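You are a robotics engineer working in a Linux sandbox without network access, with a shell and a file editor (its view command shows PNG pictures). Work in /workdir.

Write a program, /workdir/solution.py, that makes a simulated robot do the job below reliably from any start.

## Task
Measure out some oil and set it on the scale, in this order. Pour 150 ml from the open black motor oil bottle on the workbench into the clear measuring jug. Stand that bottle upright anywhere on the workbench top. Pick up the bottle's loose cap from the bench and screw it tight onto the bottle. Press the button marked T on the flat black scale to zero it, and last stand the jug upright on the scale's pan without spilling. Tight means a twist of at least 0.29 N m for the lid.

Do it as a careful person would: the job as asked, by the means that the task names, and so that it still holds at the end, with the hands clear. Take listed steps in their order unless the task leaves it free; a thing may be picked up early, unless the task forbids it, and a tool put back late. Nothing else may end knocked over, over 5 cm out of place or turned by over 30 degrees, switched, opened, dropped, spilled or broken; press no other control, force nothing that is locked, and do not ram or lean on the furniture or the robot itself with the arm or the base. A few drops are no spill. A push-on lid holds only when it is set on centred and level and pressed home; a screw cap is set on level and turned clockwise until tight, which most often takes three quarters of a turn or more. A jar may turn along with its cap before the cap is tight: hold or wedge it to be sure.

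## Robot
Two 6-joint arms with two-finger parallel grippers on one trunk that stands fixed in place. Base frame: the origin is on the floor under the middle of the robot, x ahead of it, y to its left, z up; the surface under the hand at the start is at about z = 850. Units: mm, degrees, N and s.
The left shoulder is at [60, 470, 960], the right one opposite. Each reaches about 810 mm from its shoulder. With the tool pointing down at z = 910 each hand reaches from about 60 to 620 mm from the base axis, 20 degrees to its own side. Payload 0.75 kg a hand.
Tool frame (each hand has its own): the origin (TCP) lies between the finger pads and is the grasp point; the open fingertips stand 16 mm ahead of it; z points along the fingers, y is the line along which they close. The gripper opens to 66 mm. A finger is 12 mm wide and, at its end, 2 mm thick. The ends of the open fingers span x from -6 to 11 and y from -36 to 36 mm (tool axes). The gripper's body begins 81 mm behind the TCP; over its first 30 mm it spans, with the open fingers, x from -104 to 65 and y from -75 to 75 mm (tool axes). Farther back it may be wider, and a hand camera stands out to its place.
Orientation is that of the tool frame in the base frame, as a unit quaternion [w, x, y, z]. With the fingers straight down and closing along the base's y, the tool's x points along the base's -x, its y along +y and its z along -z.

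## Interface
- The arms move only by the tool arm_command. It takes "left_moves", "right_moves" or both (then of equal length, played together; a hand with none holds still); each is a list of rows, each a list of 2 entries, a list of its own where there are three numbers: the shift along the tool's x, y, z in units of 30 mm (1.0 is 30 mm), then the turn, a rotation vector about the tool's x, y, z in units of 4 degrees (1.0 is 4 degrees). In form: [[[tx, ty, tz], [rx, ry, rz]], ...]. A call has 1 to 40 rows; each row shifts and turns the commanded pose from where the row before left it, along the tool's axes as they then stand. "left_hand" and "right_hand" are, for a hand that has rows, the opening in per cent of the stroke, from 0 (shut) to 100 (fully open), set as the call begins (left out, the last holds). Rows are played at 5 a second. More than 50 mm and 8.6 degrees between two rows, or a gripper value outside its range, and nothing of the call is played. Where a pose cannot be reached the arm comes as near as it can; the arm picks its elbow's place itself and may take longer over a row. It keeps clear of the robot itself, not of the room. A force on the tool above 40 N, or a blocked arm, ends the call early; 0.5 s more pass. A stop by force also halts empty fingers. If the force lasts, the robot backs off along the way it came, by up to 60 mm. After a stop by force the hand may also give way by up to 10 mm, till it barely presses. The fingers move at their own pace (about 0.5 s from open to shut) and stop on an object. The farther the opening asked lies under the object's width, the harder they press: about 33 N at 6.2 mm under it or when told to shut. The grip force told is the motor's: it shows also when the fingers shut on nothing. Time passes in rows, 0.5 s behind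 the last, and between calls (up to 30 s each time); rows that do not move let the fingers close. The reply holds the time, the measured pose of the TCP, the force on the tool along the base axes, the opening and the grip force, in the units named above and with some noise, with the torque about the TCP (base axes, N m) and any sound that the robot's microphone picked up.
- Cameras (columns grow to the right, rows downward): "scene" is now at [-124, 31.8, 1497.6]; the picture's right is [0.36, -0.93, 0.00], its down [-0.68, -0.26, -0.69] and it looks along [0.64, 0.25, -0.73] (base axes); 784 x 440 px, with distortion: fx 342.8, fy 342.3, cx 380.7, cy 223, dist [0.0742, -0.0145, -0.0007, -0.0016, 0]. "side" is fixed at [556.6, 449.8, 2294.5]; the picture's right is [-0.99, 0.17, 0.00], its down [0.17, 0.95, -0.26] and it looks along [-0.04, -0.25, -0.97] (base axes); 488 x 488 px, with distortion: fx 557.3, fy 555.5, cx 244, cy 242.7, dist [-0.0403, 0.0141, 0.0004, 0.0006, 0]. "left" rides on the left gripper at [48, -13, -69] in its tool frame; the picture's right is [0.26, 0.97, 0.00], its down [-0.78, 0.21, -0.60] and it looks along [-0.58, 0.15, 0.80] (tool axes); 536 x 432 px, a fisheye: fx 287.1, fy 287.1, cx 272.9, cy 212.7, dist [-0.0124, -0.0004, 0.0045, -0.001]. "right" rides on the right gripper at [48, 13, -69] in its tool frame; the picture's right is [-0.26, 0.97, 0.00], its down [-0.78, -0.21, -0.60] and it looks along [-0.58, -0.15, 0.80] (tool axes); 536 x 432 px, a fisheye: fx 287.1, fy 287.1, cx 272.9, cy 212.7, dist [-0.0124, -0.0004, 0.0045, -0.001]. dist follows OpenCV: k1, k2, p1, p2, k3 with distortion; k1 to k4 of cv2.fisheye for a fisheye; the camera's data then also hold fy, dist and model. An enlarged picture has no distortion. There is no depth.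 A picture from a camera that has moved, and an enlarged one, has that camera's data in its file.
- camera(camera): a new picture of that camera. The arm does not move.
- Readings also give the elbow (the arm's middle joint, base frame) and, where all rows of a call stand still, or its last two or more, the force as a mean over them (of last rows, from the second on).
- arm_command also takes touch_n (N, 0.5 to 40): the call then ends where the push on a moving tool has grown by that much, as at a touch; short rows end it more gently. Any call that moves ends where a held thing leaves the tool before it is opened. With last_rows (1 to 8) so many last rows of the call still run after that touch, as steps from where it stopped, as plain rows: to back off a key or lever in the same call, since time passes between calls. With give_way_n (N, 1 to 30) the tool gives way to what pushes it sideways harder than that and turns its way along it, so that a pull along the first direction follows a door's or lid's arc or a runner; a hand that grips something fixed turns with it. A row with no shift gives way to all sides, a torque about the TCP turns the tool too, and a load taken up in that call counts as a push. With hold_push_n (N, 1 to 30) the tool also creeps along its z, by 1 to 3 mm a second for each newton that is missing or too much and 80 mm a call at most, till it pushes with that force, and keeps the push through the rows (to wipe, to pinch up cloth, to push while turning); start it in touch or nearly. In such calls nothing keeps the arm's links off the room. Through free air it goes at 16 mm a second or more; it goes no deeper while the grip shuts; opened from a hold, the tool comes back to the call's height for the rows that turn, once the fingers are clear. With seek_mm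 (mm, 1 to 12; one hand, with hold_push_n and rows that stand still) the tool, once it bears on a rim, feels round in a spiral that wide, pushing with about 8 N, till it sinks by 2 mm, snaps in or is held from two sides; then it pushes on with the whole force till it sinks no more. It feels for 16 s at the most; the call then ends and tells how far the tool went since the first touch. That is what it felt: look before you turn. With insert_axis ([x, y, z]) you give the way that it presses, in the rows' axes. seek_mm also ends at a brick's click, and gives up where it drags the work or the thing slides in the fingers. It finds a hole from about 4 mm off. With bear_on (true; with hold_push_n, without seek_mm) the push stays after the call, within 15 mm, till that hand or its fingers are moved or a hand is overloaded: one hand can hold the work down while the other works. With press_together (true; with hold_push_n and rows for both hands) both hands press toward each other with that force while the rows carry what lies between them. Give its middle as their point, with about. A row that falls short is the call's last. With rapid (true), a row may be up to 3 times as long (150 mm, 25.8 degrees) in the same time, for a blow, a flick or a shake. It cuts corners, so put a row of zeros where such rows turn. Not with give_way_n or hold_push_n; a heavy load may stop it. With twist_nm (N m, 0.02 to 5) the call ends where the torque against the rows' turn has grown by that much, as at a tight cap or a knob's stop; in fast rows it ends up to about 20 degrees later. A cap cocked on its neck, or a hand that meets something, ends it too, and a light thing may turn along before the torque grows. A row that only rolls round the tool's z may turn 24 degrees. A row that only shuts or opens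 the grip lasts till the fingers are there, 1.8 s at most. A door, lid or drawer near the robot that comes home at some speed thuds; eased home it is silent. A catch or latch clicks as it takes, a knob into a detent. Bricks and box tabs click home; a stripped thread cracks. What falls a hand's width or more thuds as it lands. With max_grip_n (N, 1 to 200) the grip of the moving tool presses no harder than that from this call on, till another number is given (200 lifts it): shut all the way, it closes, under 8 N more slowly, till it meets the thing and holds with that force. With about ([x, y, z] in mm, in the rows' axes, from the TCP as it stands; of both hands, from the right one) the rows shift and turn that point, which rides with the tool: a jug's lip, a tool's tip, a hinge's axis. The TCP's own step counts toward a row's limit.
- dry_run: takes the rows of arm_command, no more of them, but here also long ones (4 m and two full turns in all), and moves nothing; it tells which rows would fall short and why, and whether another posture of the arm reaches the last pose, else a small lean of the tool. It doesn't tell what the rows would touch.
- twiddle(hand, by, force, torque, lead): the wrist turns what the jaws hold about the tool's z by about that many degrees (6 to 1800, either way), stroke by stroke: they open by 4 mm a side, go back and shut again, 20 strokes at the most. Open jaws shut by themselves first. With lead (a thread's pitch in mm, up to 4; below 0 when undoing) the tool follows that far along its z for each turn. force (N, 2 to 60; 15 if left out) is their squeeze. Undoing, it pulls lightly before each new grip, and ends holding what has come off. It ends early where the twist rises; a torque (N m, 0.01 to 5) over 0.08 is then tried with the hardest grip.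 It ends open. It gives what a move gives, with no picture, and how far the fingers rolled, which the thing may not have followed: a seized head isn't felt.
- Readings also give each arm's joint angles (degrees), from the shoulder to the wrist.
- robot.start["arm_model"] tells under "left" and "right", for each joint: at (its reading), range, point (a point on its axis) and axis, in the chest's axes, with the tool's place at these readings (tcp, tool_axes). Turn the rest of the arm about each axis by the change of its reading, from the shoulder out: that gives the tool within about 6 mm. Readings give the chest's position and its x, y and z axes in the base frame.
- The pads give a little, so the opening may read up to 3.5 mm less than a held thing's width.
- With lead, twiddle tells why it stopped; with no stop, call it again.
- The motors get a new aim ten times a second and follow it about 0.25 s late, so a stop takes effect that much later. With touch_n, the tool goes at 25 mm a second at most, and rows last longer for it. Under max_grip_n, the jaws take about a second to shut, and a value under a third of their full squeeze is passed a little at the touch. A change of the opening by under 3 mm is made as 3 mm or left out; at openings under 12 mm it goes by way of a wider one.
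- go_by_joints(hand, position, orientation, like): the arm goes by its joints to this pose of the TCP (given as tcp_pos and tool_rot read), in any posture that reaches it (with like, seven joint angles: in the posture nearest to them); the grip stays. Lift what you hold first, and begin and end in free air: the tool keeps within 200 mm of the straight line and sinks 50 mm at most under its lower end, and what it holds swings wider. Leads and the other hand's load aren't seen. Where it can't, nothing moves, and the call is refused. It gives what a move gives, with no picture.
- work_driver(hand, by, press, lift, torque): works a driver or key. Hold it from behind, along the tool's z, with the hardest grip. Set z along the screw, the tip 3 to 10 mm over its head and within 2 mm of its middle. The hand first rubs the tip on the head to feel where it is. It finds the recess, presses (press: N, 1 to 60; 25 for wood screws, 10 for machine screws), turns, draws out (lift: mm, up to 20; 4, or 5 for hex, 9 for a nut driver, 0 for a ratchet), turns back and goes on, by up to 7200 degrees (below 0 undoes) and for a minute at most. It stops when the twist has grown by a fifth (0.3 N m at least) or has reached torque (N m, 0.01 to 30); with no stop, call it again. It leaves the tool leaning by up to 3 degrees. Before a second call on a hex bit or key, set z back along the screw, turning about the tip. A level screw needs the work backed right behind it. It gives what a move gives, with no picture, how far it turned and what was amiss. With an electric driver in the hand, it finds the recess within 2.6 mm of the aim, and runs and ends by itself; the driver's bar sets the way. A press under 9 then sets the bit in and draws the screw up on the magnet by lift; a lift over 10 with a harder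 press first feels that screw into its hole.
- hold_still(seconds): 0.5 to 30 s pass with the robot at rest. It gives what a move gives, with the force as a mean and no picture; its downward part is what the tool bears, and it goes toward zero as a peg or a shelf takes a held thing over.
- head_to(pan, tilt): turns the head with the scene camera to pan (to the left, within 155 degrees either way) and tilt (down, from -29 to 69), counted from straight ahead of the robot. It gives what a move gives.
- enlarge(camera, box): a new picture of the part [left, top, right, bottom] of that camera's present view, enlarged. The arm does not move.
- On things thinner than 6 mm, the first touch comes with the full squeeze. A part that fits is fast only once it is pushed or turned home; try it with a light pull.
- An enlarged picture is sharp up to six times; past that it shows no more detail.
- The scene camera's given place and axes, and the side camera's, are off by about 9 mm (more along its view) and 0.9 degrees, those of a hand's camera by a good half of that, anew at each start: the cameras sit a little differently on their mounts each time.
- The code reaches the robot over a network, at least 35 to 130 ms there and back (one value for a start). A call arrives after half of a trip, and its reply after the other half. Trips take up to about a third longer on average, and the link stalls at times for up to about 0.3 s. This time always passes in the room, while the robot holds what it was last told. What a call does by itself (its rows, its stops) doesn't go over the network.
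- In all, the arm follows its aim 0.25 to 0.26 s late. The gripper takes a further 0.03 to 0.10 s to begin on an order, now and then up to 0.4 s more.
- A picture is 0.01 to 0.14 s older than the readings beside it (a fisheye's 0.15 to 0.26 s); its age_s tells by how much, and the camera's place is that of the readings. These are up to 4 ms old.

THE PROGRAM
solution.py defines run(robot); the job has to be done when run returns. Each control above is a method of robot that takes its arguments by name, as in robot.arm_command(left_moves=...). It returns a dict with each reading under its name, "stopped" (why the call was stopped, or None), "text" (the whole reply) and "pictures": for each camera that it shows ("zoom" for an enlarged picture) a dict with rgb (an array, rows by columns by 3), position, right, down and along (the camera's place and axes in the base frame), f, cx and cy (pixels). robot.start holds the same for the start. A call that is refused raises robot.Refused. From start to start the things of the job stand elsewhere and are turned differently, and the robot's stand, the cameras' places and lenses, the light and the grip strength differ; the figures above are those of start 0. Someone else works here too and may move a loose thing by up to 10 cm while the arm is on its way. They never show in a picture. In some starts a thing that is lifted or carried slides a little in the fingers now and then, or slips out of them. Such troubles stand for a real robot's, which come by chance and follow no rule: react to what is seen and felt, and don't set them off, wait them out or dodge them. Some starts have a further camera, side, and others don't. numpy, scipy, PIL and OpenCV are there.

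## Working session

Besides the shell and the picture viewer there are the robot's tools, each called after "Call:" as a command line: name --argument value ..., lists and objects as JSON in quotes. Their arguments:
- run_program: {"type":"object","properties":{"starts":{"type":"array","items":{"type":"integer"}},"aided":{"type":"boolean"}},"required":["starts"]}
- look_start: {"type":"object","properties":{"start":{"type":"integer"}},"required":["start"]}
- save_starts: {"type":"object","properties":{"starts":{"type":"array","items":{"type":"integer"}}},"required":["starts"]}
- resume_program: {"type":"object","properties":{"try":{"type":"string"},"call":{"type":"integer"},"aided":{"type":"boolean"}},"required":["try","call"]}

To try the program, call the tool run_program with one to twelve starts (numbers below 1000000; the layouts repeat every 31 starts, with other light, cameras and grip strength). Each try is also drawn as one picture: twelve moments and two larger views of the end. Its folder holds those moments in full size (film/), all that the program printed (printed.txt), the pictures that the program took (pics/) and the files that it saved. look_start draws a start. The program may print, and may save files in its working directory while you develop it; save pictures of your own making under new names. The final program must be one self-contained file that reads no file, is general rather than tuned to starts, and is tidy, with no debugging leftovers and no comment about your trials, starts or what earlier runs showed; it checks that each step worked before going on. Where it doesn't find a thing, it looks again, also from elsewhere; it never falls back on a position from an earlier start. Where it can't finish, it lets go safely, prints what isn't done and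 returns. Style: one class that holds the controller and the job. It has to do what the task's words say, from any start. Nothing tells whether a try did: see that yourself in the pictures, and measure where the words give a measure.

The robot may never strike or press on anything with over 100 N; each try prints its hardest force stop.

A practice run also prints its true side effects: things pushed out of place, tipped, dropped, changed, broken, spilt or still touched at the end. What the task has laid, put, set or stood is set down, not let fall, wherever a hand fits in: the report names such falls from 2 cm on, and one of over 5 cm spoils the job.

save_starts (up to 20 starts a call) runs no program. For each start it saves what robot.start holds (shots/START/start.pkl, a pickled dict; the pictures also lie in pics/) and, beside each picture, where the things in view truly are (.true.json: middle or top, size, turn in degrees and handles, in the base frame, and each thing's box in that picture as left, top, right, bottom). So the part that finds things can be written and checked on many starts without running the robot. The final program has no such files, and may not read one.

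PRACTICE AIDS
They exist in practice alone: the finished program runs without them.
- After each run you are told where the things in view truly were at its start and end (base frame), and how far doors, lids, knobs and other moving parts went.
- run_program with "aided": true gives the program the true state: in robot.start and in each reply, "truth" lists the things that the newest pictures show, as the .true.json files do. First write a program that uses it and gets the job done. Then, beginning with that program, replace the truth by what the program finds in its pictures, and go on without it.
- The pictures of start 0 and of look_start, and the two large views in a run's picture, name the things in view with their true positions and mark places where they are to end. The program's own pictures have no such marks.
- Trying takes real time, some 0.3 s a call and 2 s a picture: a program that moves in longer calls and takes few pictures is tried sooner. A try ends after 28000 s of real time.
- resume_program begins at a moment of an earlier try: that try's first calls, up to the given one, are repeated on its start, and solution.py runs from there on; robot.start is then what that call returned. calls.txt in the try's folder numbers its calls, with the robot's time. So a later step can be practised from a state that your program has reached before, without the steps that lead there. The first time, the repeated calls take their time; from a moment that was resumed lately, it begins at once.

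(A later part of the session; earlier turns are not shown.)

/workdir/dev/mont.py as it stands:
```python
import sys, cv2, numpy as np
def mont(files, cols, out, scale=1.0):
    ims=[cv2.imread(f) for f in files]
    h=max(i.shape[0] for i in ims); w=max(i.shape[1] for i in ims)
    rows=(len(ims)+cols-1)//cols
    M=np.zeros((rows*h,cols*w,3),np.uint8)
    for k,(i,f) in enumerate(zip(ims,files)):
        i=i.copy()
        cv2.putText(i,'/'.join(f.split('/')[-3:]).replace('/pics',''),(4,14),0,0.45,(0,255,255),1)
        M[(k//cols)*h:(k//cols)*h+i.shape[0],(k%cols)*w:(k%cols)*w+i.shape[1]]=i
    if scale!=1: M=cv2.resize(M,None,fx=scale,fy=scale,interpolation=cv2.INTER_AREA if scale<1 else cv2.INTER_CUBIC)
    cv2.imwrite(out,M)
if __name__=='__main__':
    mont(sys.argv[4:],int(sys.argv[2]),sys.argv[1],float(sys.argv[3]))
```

View /workdir/view/a.png

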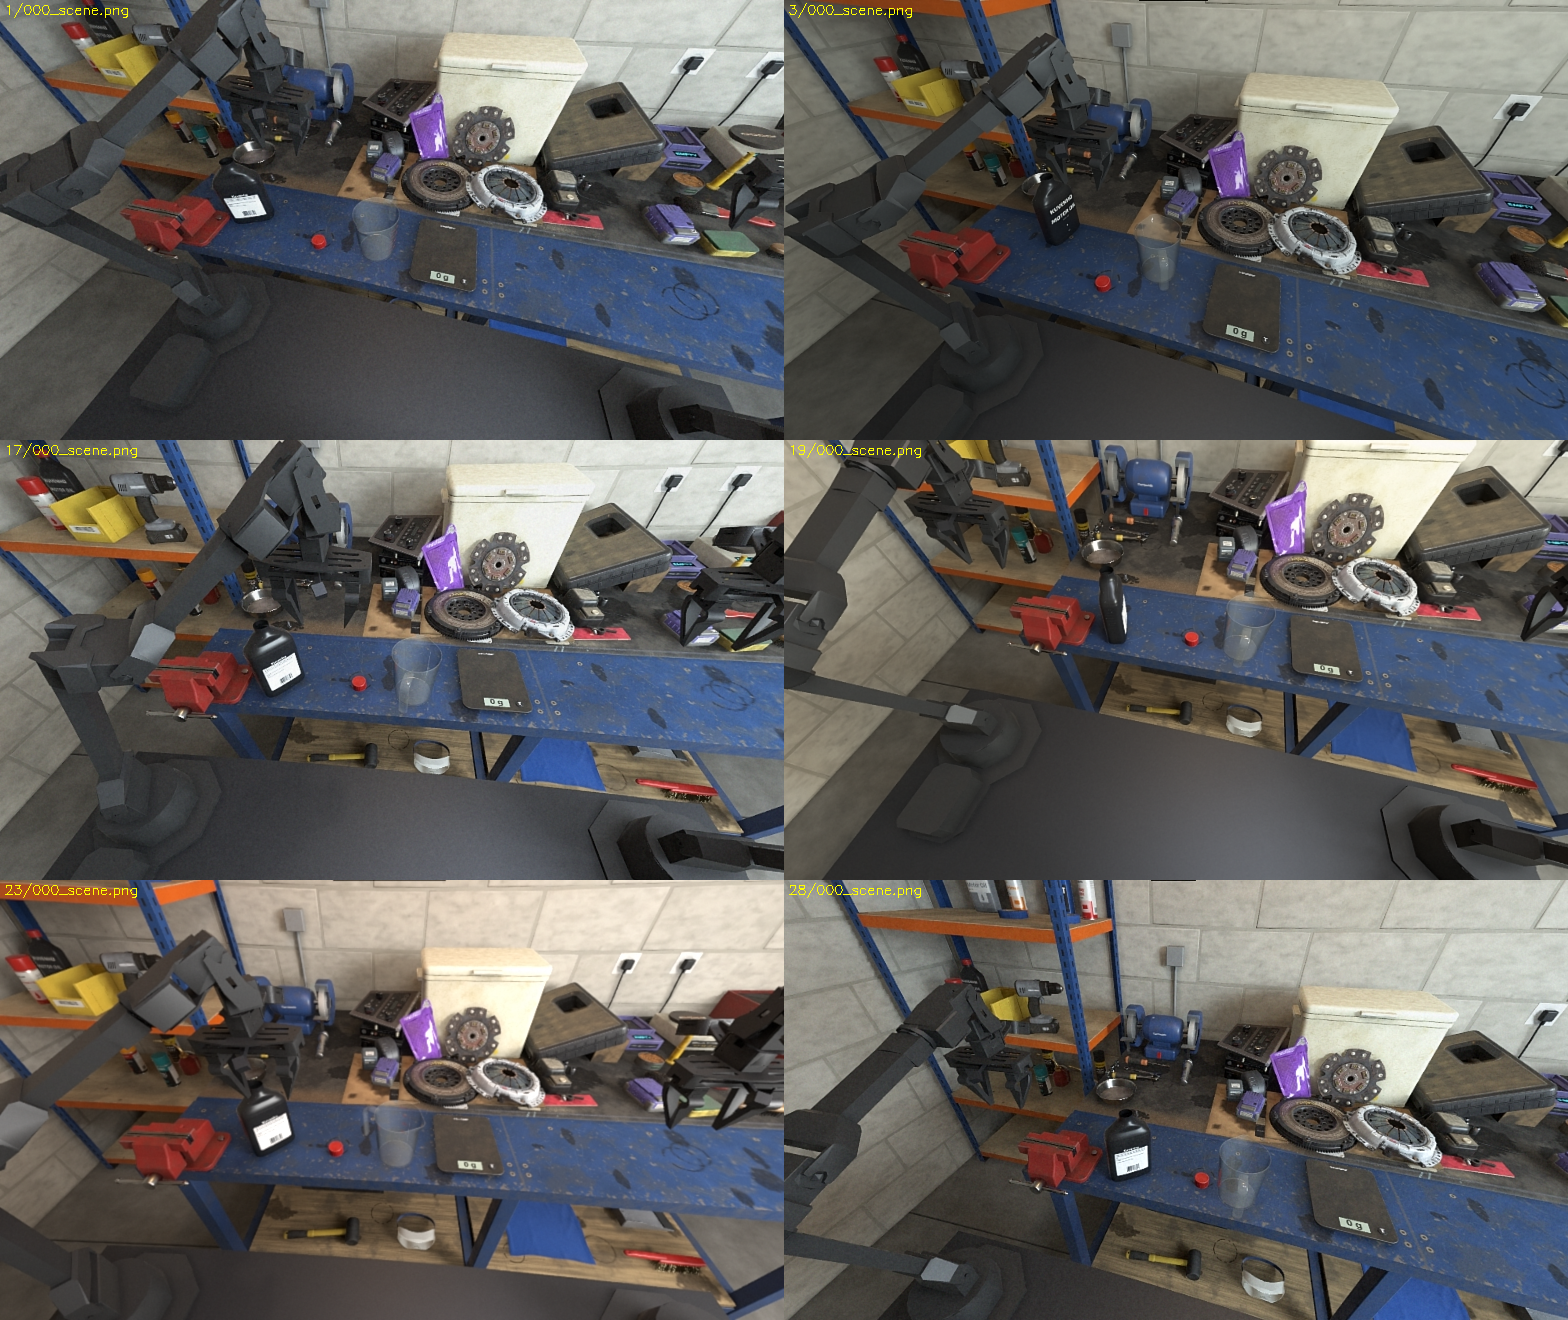

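View /workdir/view/b.png

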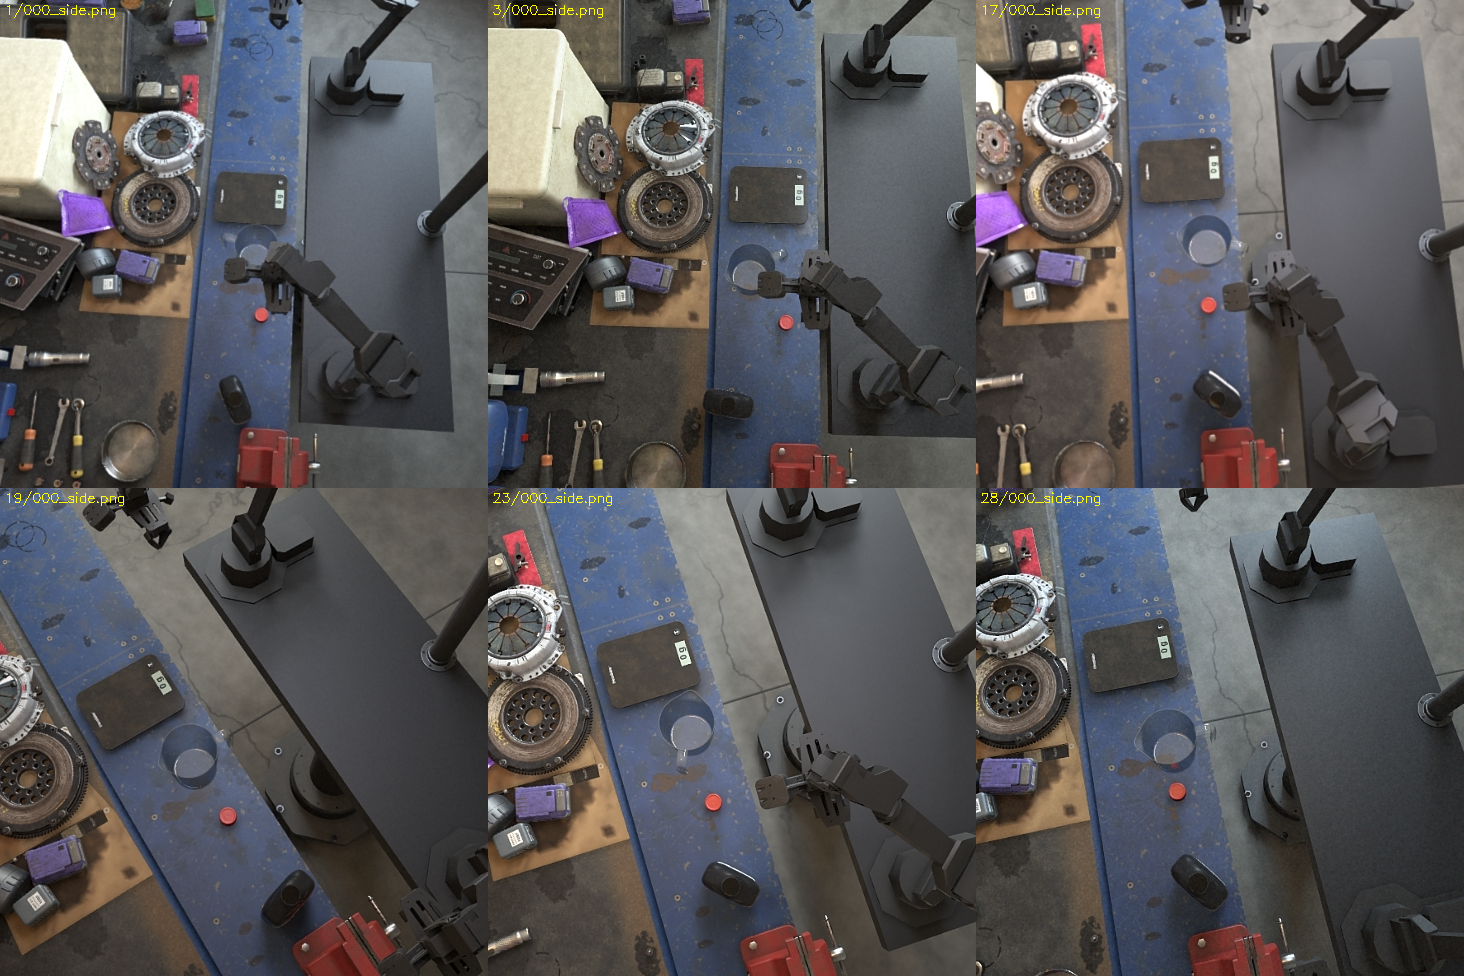

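```bash
cd /workdir; cat > solution.py <<'E'
import numpy as np, json
def run(robot):
    s=robot.start
    print([a for a in dir(robot) if not a.startswith('_')])
    print(s.keys())
    print(json.dumps(s['truth'])[:3000])
    tr=s['truth']
    r=robot.camera(camera='scene')
    print(r['text']); print(r.keys()); print(r['pictures'].keys())
    things=r['truth'] if isinstance(r['truth'],list) else r['truth']['things']
    print(things)
    for t in things:
        if t['name'] in ('motor oil bottle','measuring jug','lid','parts scale tare button'):
            b=t.get('box')
            if isinstance(b,dict): b=b['scene']
            cx,cy=(b[0]+b[2])/2,(b[1]+b[3])/2
            h=max(b[3]-b[1],40)*0.62
            z=robot.enlarge(camera='scene',box=[int(cx-h),int(cy-h),int(cx+h),int(cy+h)])
            print(z['text'])
            print({k:(v.shape if k=='rgb' else v) for k,v in z['pictures']['zoom'].items()})
    r=robot.head_to(pan=10,tilt=50)
    print(r['text'], r.get('pictures',{}).keys())
    r=robot.arm_command(left_moves=[[[0,0,0],[0,0,0]]]*2,left_hand=50)
    print(r['text'], r.get('pictures',{}).keys())
    r=robot.dry_run(left_moves=[[[0,0,5],[0,0,0]],[[0,0,25],[0,0,0]]])
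    print(r)
    r=robot.hold_still(seconds=1)
    print(r)
E
```

```text
(no output)
```

Call:
run_program --starts '[1]' --aided true

```text
start 1: the program crashed; ended at 0 s after 1 calls; force stops 0; side effects: none; picture: runs/003_start1/film.png
truly, at the start (base frame, mm): motor oil bottle middle [354.0, 557.0, 961.0], turned 116.0 degrees; measuring jug middle [341.0, 149.0, 922.0], turned -15.0 degrees; workbench top top [730.0, -170.0, 850.0], turned -90.0 degrees; parts scale tare button middle [264.0, -95.0, 869.0], slid to -0.0 (shut 0.0, open 2.0); parts scale pan top [368.0, -40.0, 868.0], turned -90.0 degrees; lid middle [300.0, 320.0, 861.0], turned -90.0 degrees; spare purple pack release button middle [553.0, -652.0, 892.0], slid to -0.0 (shut 0.0, open 3.0); battery terminal clamp middle [582.0, -408.0, 859.0], turned -98.0 degrees; terminal clamp bolt middle [581.0, -388.0, 861.0], turned to -0.0 degrees (shut 0.0, open 720.0); red box flap middle [577.0, -390.0, 851.0], turned -90.0 degrees; round cream release button middle [624.0, -386.0, 900.0], slid to -0.0 (shut 0.0, open 4.0); plastic tag middle [531.0, -269.0, 851.0], turned -90.0 degrees; spare purple pack middle [600.0, -645.0, 875.0], turned -82.0 degrees
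truly, at the end (base frame, mm): motor oil bottle middle [354.0, 557.0, 961.0], turned 116.0 degrees; measuring jug middle [341.0, 149.0, 922.0], turned -15.0 degrees; workbench top top [730.0, -170.0, 850.0], turned -90.0 degrees; parts scale tare button middle [264.0, -95.0, 869.0], slid to -0.0 (shut 0.0, open 2.0); parts scale pan top [368.0, -40.0, 868.0], turned -90.0 degrees; lid middle [300.0, 320.0, 861.0], turned -90.0 degrees; spare purple pack release button middle [553.0, -652.0, 892.0], slid to -0.0 (shut 0.0, open 3.0); battery terminal clamp middle [582.0, -408.0, 859.0], turned -98.0 degrees; terminal clamp bolt middle [581.0, -388.0, 861.0], turned to -0.0 degrees (shut 0.0, open 720.0); red box flap middle [577.0, -390.0, 851.0], turned -90.0 degrees; round cream release button middle [624.0, -386.0, 900.0], slid to -0.0 (shut 0.0, open 4.0); plastic tag middle [531.0, -269.0, 851.0], turned -90.0 degrees; spare purple pack middle [600.0, -645.0, 875.0], turned -82.0 degrees
truly, parts that move: parts scale tare button slides from 0 (shut) to 2 (open) mm: -0 at the start, -0 to -0 on the way, -0 at the end; spare purple pack release button slides from 0 (shut) to 3 (open) mm: -0 at the start, -0 to -0 on the way, -0 at the end; terminal clamp bolt turns from 0 (shut) to 720 (open) degrees: -0 at the start, -0 to -0 on the way, -0 at the end; round cream release button slides from 0 (shut) to 4 (open) mm: -0 at the start, -0 to -0 on the way, -0 at the end
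[78.0, 118.0, 50.0], "yaw": -82.0, "tilt": 0, "foot_top_z": [850.0, 900.0]}]
taken
dict_keys(['stopped', 'text', 'taken', 'truth', 'pictures'])
dict_keys(['scene'])
[{'name': 'motor oil bottle', 'centre': [354.0, 557.0, 961.0], 'size': [117.0, 58.0, 223.0], 'yaw': 116.0, 'tilt': 0, 'foot_top_z': [850.0, 1073.0]}, {'name': 'measuring jug', 'centre': [341.0, 149.0, 922.0], 'size': [173.0, 120.0, 145.0], 'yaw': -15.0, 'tilt': 0, 'foot_top_z': [850.0, 995.0], 'handles': [[419.0, 128.0, 930.0]]}, {'name': 'workbench top', 'top': [730.0, -170.0, 850.0], 'size': [1960.0, 1020.0], 'yaw': -90.0}, {'name': 'parts scale tare button', 'centre': [264.0, -95.0, 869.0], 'handles': [[264.0, -95.0, 871.0]], 'moves': 'slides', 'axis': [0.0, 0.0, -1.0], 'now': -0.0, 'shut_open': [0.0, 2.0]}, {'name': 'parts scale pan', 'top': [368.0, -40.0, 868.0], 'size': [146.0, 140.0], 'yaw': -90.0}, {'name': 'lid', 'centre': [300.0, 320.0, 861.0], 'size': [40.0, 40.0, 22.0], 'yaw': -90.0, 'tilt': 0, 'foot_top_z': [850.0, 872.0]}, {'name': 'spare purple pack release button', 'centre': [553.0, -652.0, 892.0], 'moves': 'slides', 'axis': [0.0, 0.0, -1.0], 'now': -0.0, 'shut_open': [0.0, 3.0]}, {'name': 'battery terminal clamp', 'centre': [582.0, -408.0, 859.0], 'size': [80.0, 26.0, 13.0], 'yaw': -98.0, 'tilt': 0, 'foot_top_z': [853.0, 866.0]}, {'name': 'terminal clamp bolt', 'centre': [581.0, -388.0, 861.0], 'moves': 'turns', 'axis': [0.99, -0.14, 0.0], 'pivot': [576.0, -387.0, 861.0], 'now': -0.0, 'shut_open': [0.0, 720.0]}, {'name': 'red box flap', 'centre': [577.0, -390.0, 851.0], 'size': [191.0, 67.0, 3.0], 'yaw': -90.0, 'tilt': 0, 'foot_top_z': [850.0, 853.0]}, {'name': 'round cream release button', 'centre': [624.0, -386.0, 900.0], 'moves': 'slides', 'axis': [0.0, 0.0, -1.0], 'now': -0.0, 'shut_open':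 [0.0, 4.0]}, {'name': 'plastic tag', 'centre': [531.0, -269.0, 851.0], 'size': [68.0, 21.0, 1.0], 'yaw': -90.0, 'tilt': 0, 'foot_top_z': [850.0, 851.0]}, {'name': 'spare purple pack', 'centre': [600.0, -645.0, 875.0], 'size': [78.0, 118.0, 50.0], 'yaw': -82.0, 'tilt': 0, 'foot_top_z': [850.0, 900.0]}]
Traceback (most recent call last):
  File "solution.py", line 16, in run
    cx,cy=(b[0]+b[2])/2,(b[1]+b[3])/2
           ~^^^
TypeError: 'NoneType' object is not subscriptable
```

```bash
cd /workdir; cat > solution.py <<'E'
import numpy as np, json
def proj(c,P):
    d=np.array(P,float)-c['position']
    x,y,z=d@c['right'],d@c['down'],d@c['along']
    x/=z;y/=z
    k1,k2,p1,p2,k3=c['dist']
    r2=x*x+y*y; s=1+k1*r2+k2*r2*r2
    return c['cx']+c['f']*x*s, c['cy']+c['fy']*y*s
def run(robot):
    s=robot.start
    r=robot.camera(camera='scene')
    things=r['truth']
    for cam in ['scene','side']:
      c=s['pictures'][cam]
      for t in things:
        if t['name'] in ('motor oil bottle','measuring jug','lid','parts scale tare button'):
            cx,cy=proj(c,t['centre'])
            h=55 if t['name'] in ('motor oil bottle','measuring jug') else 30
            z=robot.enlarge(camera=cam,box=[int(cx-h),int(cy-h),int(cx+h),int(cy+h)])
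            print(z['text'])
            print({k:(v.shape if k=='rgb' else v) for k,v in z['pictures']['zoom'].items()})
    r=robot.head_to(pan=10,tilt=50)
    print(r['text'], r.get('pictures',{}).keys())
    r=robot.arm_command(left_moves=[[[0,0,0],[0,0,0]]]*2,left_hand=50)
    print(r['text'], r.get('pictures',{}).keys())
    r=robot.dry_run(left_moves=[[[0,0,5],[0,0,0]],[[0,0,25],[0,0,0]]])
    r.pop('truth',0)
    print(r)
    r=robot.hold_still(seconds=1)
    r.pop('truth',0)
    print(r)
E
```

```text
(no output)
```

Call:
run_program --starts '[17]' --aided true

```text
start 17: the program ran to its end; ended at 5 s after 13 calls; force stops 0; side effects: none; picture: runs/004_start17/film.png
truly, at the start (base frame, mm): motor oil bottle middle [391.0, 330.0, 961.0], turned 139.0 degrees; measuring jug middle [380.0, -24.0, 922.0], turned 165.0 degrees; parts scale tare button middle [364.0, -295.0, 869.0], slid to -0.0 (shut 0.0, open 2.0); parts scale pan top [468.0, -240.0, 868.0], turned -90.0 degrees; lid middle [400.0, 120.0, 861.0], turned -90.0 degrees; parts scale middle [450.0, -240.0, 859.0], turned -90.0 degrees
truly, at the end (base frame, mm): motor oil bottle middle [391.0, 330.0, 961.0], turned 139.0 degrees; measuring jug middle [380.0, -24.0, 922.0], turned 165.0 degrees; parts scale tare button middle [364.0, -295.0, 869.0], slid to -0.0 (shut 0.0, open 2.0); parts scale pan top [468.0, -240.0, 868.0], turned -90.0 degrees; lid middle [400.0, 120.0, 861.0], turned -90.0 degrees; parts scale middle [450.0, -240.0, 859.0], turned -90.0 degrees
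truly, parts that move: parts scale tare button slides from 0 (shut) to 2 (open) mm: -0 at the start, -0 to -0 on the way, -0 at the end

right_moment: [-0.01, -0.3, -0.01]
right_opening: 66.0
right_grasp_force: 0.0
right_joint angles: [0.0, -19.2, 0.0, 90.8, 0.0, 108.9, -0.2]
right_elbow: [18.0, -470.1, 1262.9]
left joints allow a turn about the tool's z of: [230.0, -110.0]
chest position: [0.1, 0.0, 960.2]
chest axes: [[1.0, 0.0, 0.0], [0.0, 1.0, 0.0], [0.0, 0.0, 1.0]]
head pan, tilt: [10.0, 50.1] dict_keys([])
{'stopped': None, 'text': 'left hand would fall short: row 2 (row 2: joint 2 at its end (1 is at the shoulder); short by 212.0 mm and 0.0 degrees; no clear posture reaches the last pose from here)', 'left hand would fall short': 'row 2 (row 2: joint 2 at its end (1 is at the shoulder); short by 212.0 mm and 0.0 degrees; no clear posture reaches the last pose from here)', 'pictures': {}}
{'stopped': None, 'text': 'time_s: 5.0\nleft_tcp_pos: [257.2, 135.3, 1201.7]\nleft_tool_rot: [-0.003, 0.0, 1.0, 0.004]\nleft_contact_force: [-1.0, 3.1, -4.1]\nleft_mean force: [-1.8, 3.1, -3.66]\nleft_moment: [-0.1, 0.02, -0.04]\nleft_opening: 33.0\nleft_grasp_force: 0.0\nleft_joint angles: [59.5, 17.0, 0.0, 38.0, 0.1, 125.6, 59.4]\nleft_elbow: [134.1, 344.8, 1229.0]\nright_tcp_pos: [300.3, -470.2, 1157.9]\nright_tool_rot: [-0.004, -0.002, 1.0, 0.0]\nright_contact_force: [-0.4, 0.4, -1.4]\nright_mean force: [-0.88, 0.34, -1.04]\nright_moment: [-0.03, -0.25, -0.03]\nright_opening: 66.0\nright_grasp_force: 0.0\nright_joint angles: [0.0, -19.2, 0.0, 90.8, 0.0, 108.9, -0.2]\nright_elbow: [18.0, -470.1, 1262.9]\nchest position: [0.1, 0.0, 960.2]\nchest axes: [[1.0, 0.0, 0.0], [0.0, 1.0, 0.0], [0.0, 0.0, 1.0]]\nhead pan, tilt: [10.0, 50.1]', 'time_s': 5.0, 'left_tcp_pos': [257.2, 135.3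, 1201.7], 'left_tool_rot': [-0.003, 0.0, 1.0, 0.004], 'left_contact_force': [-1.0, 3.1, -4.1], 'left_mean force': [-1.8, 3.1, -3.66], 'left_moment': [-0.1, 0.02, -0.04], 'left_opening': 33.0, 'left_grasp_force': 0.0, 'left_joint angles': [59.5, 17.0, 0.0, 38.0, 0.1, 125.6, 59.4], 'left_elbow': [134.1, 344.8, 1229.0], 'right_tcp_pos': [300.3, -470.2, 1157.9], 'right_tool_rot': [-0.004, -0.002, 1.0, 0.0], 'right_contact_force': [-0.4, 0.4, -1.4], 'right_mean force': [-0.88, 0.34, -1.04], 'right_moment': [-0.03, -0.25, -0.03], 'right_opening': 66.0, 'right_grasp_force': 0.0, 'right_joint angles': [0.0, -19.2, 0.0, 90.8, 0.0, 108.9, -0.2], 'right_elbow': [18.0, -470.1, 1262.9], 'chest position': [0.1, 0.0, 960.2], 'chest axes': [[1.0, 0.0, 0.0], [0.0, 1.0, 0.0], [0.0, 0.0, 1.0]], 'head pan, tilt': [10.0, 50.1], 'pictures': {}}
```

```bash
cd /workdir; ls -R runs/004_start17 | head -60; head -c 3500 runs/004_start17/printed.txt; cat runs/004_start17/calls.txt; python3 dev/mont.py view/a.png 4 0.7 runs/004_start17/pics/*zoom.png
```

```text
runs/004_start17:
calls.txt
film
film.png
pics
printed.txt
solution.py

runs/004_start17/film:
00_0s.png
01_0s.png
02_0s.png
03_0s.png
04_0s.png
05_0s.png
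06_0s.png
07_0s.png
08_0s.png
09_5s.png
10_5s.png
11_5s.png

runs/004_start17/pics:
000_left.json
000_left.png
000_right.json
000_right.png
000_scene.json
000_scene.png
000_side.json
000_side.png
001_scene.json
001_scene.png
002_zoom.json
002_zoom.png
003_zoom.json
003_zoom.png
004_zoom.json
004_zoom.png
005_zoom.json
005_zoom.png
006_zoom.json
006_zoom.png
007_zoom.json
007_zoom.png
008_zoom.json
008_zoom.png
009_zoom.json
009_zoom.png
4.05 times; it has an f, cx and cy of its own
{'position': array([-119.4,    9.3, 1496.5]), 'right': array([ 0.1055, -0.9944,  0.    ]), 'down': array([-0.7302, -0.0775, -0.6788]), 'along': array([ 0.675 ,  0.0716, -0.7343]), 'f': 1174.6, 'cx': 799.7, 'cy': 277.7, 'age_s': 0.042, 'rgb': (443, 784, 3)}
4.04 times; it has an f, cx and cy of its own
{'position': array([-119.4,    9.3, 1496.5]), 'right': array([ 0.1055, -0.9944,  0.    ]), 'down': array([-0.7302, -0.0775, -0.6788]), 'along': array([ 0.675 ,  0.0716, -0.7343]), 'f': 1171.2, 'cx': 262.4, 'cy': 181.4, 'age_s': 0.053, 'rgb': (443, 784, 3)}
7.46 times; it has an f, cx and cy of its own
{'position': array([-119.4,    9.3, 1496.5]), 'right': array([ 0.1055, -0.9944,  0.    ]), 'down': array([-0.7302, -0.0775, -0.6788]), 'along': array([ 0.675 ,  0.0716, -0.7343]), 'f': 2165.4, 'cx': -601.8, 'cy': -52.0, 'age_s': 0.053, 'rgb': (443, 784, 3)}
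7.39 times; it has an f, cx and cy of its own
{'position': array([-119.4,    9.3, 1496.5]), 'right': array([ 0.1055, -0.9944,  0.    ]), 'down': array([-0.7302, -0.0775, -0.6788]), 'along': array([ 0.675 ,  0.0716, -0.7343]), 'f': 2145.6, 'cx': 536.8, 'cy': 110.8, 'age_s': 0.031, 'rgb': (443, 784, 3)}
4.38 times; it has an f, cx and cy of its own
{'position': array([ 385.4,  189.7, 2251.1]), 'right': array([-0.9981,  0.0621,  0.    ]), 'down': array([ 0.0614,  0.9853, -0.1593]), 'along': array([-0.0099, -0.159 , -0.9872]), 'f': 2405.8, 'cx': 239.7, 'cy': -414.8, 'age_s': 0.108, 'rgb': (488, 488, 3)}
4.42 times; it has an f, cx and cy of its own
{'position': array([ 385.4,  189.7, 2251.1]), 'right': array([-0.9981,  0.0621,  0.    ]), 'down': array([ 0.0614,  0.9853, -0.1593]), 'along': array([-0.0099, -0.159 , -0.9872]), 'f': 2427.4, 'cx': 261.6, 'cy': 242.6, 'age_s': 0.075, 'rgb': (488, 488, 3)}
8.07 times; it has an f, cx and cy of its own
{'position': array([ 385.4,  189.7, 2251.1]), 'right': array([-0.9981,  0.0621,  0.    ]), 'down': array([ 0.0614,  0.9853, -0.1593]), 'along': array([-0.0099, -0.159 , -0.9872]), 'f': 4432.5, 'cx': 276.6, 'cy': 1044.8, 'age_s': 0.109, 'rgb': (488, 488, 3)}
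8.09 times; it has an f, cx and cy of its own
{'position': array([ 385.4,  189.7, 2251.1]), 'right': array([-0.9981,  0.0621,  0.    ]), 'down': array([ 0.0614,  0.9853, -0.1593]), 'along': array([-0.0099, -0.159 , -0.9872]), 'f': 4444.7, 'cx': 308.9, 'cy': -246.1, 'age_s': 0.086, 'rgb': (488, 488, 3)}
time_s: 2.1
left_tcp_pos: [257.2, 135.2, 1201.6]
left_tool_rot: [-0.003, 0.001, 1.0, 0.004]
left_contact_force: [-2.6, 2.5, -4.0]
left_moment: [-0.05, -0.02, -0.03]
left_opening: 66.0
left_grasp_force: 0.0
left_joint angles: [59.5, 17.0, 0.0, 38.0, 0.1, 125.6, 59.4]
left_elbow: [134.1, 344.8, 1229.0]
right_tcp_pos: [300.3, -470.1, 1157.9]
right_tool_rot: [-0.004, -0.002, 1.0, 0.0]
right_contact_force: [-0.3, 1.1, -1.5]
right_moment: [-0.04, -0.28, -0.03]
right_opening: 66.0
right_grasp_force: 0.1
right_joint angles: [0.0, -19.2, 0.0, 90.8, 0.0, 108.9, -0.2]
right_elbow: [18.0, -470.1, 1262.9]
chest position: [0.1, 0.0, 960.2]
chest axes: [[1.0, 0.0, 0.0], [0.0, 1.0, 0.0], [0.0, 0.0, 1.0]]
head pan, tilt: [10.0, 50.1] dict_keys([])
time_s: 3.3
left_tcp_pos: [257.3, 135.3, 1201.6]
left_tool_rot: [-0.003, 0.0, 1.0, 0.004]
left_contact_force: [-1.8, 3.6, -3.4]
left_mean force: [-1.87, 3.47, -4.15]
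left_moment: [-0.11, 0.0, -0.02]
left_opening: 33.0
left_grasp_force: 0.1
left_joint angles: [59.5, 17.0, 0.0, 38.0, 0.1, 125.6, 59.4]
left_elbow: [134.1, 344.8, 1221 0.1 s camera
2 0.2 s enlarge
3 0.3 s enlarge
4 0.4 s enlarge
5 0.5 s enlarge
6 0.6 s enlarge
7 0.7 s enlarge
8 0.8 s enlarge
9 0.9 s enlarge
10 2.1 s head_to
11 3.3 s arm_command
12 3.4 s dry_run
13 5.0 s hold_still
```

View /workdir/view/a.png

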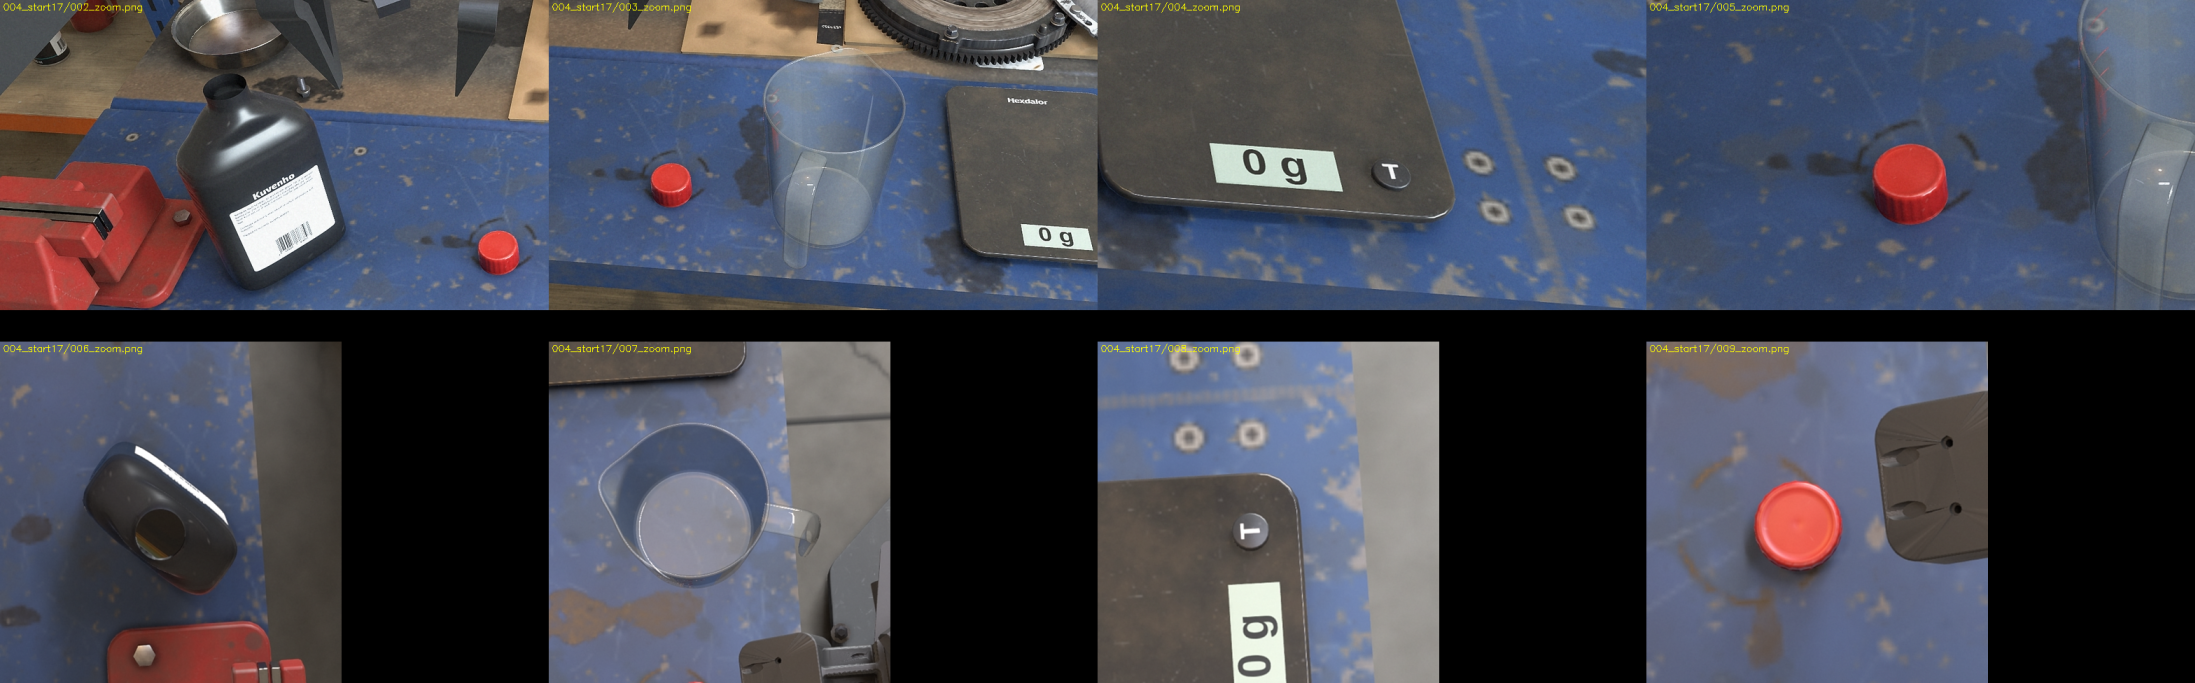

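View /workdir/runs/004_start17/film.png

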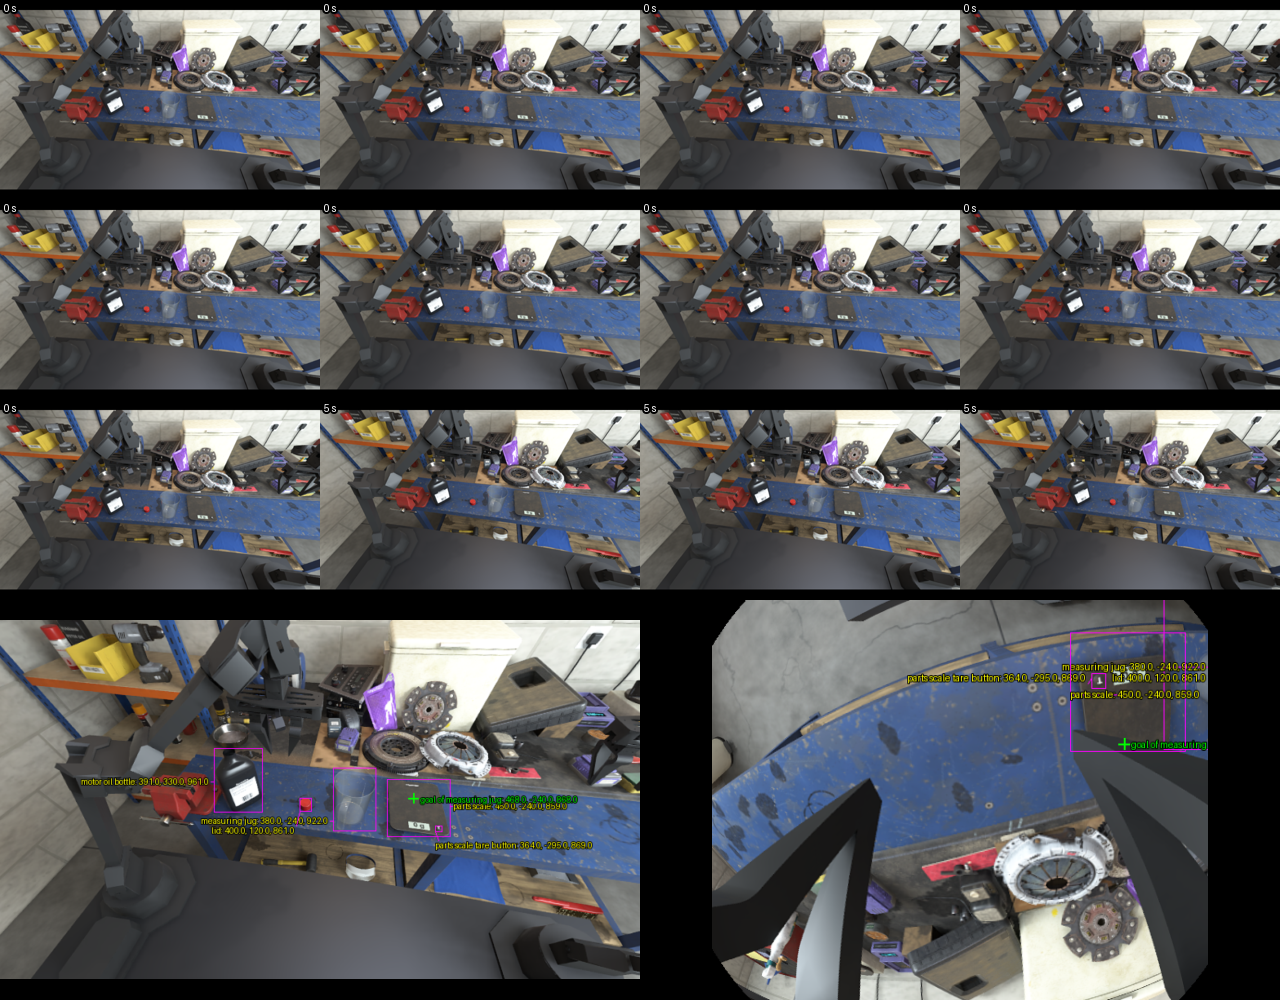

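```bash
cd /workdir; python3 dev/mont.py view/a.png 2 1.3 runs/004_start17/pics/00{2,3,6,7}_zoom.png; python3 - <<'E'
import json,glob
for s in (17,19,1):
  for f in glob.glob(f'/workdir/shots/{s}/pics/*true.json'):
    for t in json.load(open(f))['things']:
        if t['name'] in('parts scale','workbench top','vice jaw','vice screw bar'): print(s,t)
E
```

```text
17 {'name': 'parts scale', 'centre': [450.0, -240.0, 859.0], 'size': [170.0, 220.0, 18.0], 'yaw': -90.0, 'tilt': 0, 'foot_top_z': [850.0, 868.0], 'box': [163, 137, 249, 203]}
17 {'name': 'parts scale', 'centre': [450.0, -240.0, 859.0], 'size': [170.0, 220.0, 18.0], 'yaw': -90.0, 'tilt': 0, 'foot_top_z': [850.0, 868.0], 'box': [456, 208, 533, 274]}
17 {'name': 'parts scale', 'centre': [450.0, -240.0, 859.0], 'size': [170.0, 220.0, 18.0], 'yaw': -90.0, 'tilt': 0, 'foot_top_z': [850.0, 868.0], 'box': [387, 34, 511, 163]}
17 {'name': 'parts scale', 'centre': [450.0, -240.0, 859.0], 'size': [170.0, 220.0, 18.0], 'yaw': -90.0, 'tilt': 0, 'foot_top_z': [850.0, 868.0], 'box': [-18, 34, 93, 177]}
19 {'name': 'vice jaw', 'centre': [370.0, 460.0, 920.0], 'moves': 'slides', 'axis': [-1.0, 0.0, 0.0], 'now': 0.0, 'shut_open': [0.0, 80.0], 'box': [307, 424, 397, 492]}
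19 {'name': 'vice screw bar', 'centre': [295.0, 460.0, 896.0], 'handles': [[293.0, 460.0, 896.0]], 'moves': 'turns', 'axis': [1.0, 0.0, 0.0], 'pivot': [311.0, 460.0, 896.0], 'now': 0.0, 'shut_open': [0.0, 200.0], 'box': [368, 407, 408, 463]}
19 {'name': 'parts scale', 'centre': [500.0, -290.0, 859.0], 'size': [170.0, 220.0, 18.0], 'yaw': -90.0, 'tilt': 0, 'foot_top_z': [850.0, 868.0], 'box': [76, 166, 185, 263]}
19 {'name': 'vice jaw', 'centre': [370.0, 460.0, 920.0], 'moves': 'slides', 'axis': [-1.0, 0.0, 0.0], 'now': 0.0, 'shut_open': [0.0, 80.0], 'box': [225, 155, 285, 210]}
19 {'name': 'vice screw bar', 'centre': [295.0, 460.0, 896.0], 'handles': [[293.0, 460.0, 896.0]], 'moves': 'turns', 'axis': [1.0, 0.0, 0.0], 'pivot': [311.0, 460.0, 896.0], 'now': 0.0, 'shut_open': [0.0, 200.0], 'box': [223, 201, 283, 216]}
19 {'name': 'parts scale', 'centre': [500.0, -290.0, 859.0], 'size': [170.0, 220.0, 18.0], 'yaw': -90.0, 'tilt': 0, 'foot_top_z': [850.0, 868.0], 'box': [505, 174, 579, 243]}
19 {'name': 'vice jaw', 'centre': [370.0, 460.0, 920.0], 'moves': 'slides', 'axis': [-1.0, 0.0, 0.0], 'now': 0.0, 'shut_open': [0.0, 80.0]}
19 {'name': 'vice screw bar', 'centre': [295.0, 460.0, 896.0], 'handles': [[293.0, 460.0, 896.0]], 'moves': 'turns', 'axis': [1.0, 0.0, 0.0], 'pivot': [311.0, 460.0, 896.0], 'now': 0.0, 'shut_open': [0.0, 200.0]}
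19 {'name': 'parts scale', 'centre': [500.0, -290.0, 859.0], 'size': [170.0, 220.0, 18.0], 'yaw': -90.0, 'tilt': 0, 'foot_top_z': [850.0, 868.0], 'box': [340, 90, 452, 232]}
19 {'name': 'vice jaw', 'centre': [370.0, 460.0, 920.0], 'moves': 'slides', 'axis': [-1.0, 0.0, 0.0], 'now': 0.0, 'shut_open': [0.0, 80.0], 'box': [172, 79, 321, 221]}
19 {'name': 'vice screw bar', 'centre': [295.0, 460.0, 896.0], 'handles': [[293.0, 460.0, 896.0]], 'moves': 'turns', 'axis': [1.0, 0.0, 0.0], 'pivot': [311.0, 460.0, 896.0], 'now': 0.0, 'shut_open': [0.0, 200.0], 'box': [191, 52, 336, 99]}
19 {'name': 'parts scale', 'centre': [500.0, -290.0, 859.0], 'size': [170.0, 220.0, 18.0], 'yaw': -90.0, 'tilt': 0, 'foot_top_z': [850.0, 868.0], 'box': [-49, 132, -31, 180]}
1 {'name': 'workbench top', 'top': [730.0, -170.0, 850.0], 'size': [1960.0, 1020.0], 'yaw': -90.0}
1 {'name': 'workbench top', 'top': [730.0, -170.0, 850.0], 'size': [1960.0, 1020.0], 'yaw': -90.0}
1 {'name': 'workbench top', 'top': [730.0, -170.0, 850.0], 'size': [1960.0, 1020.0], 'yaw': -90.0}
1 {'name': 'workbench top', 'top': [730.0, -170.0, 850.0], 'size': [1960.0, 1020.0], 'yaw': -90.0}
```

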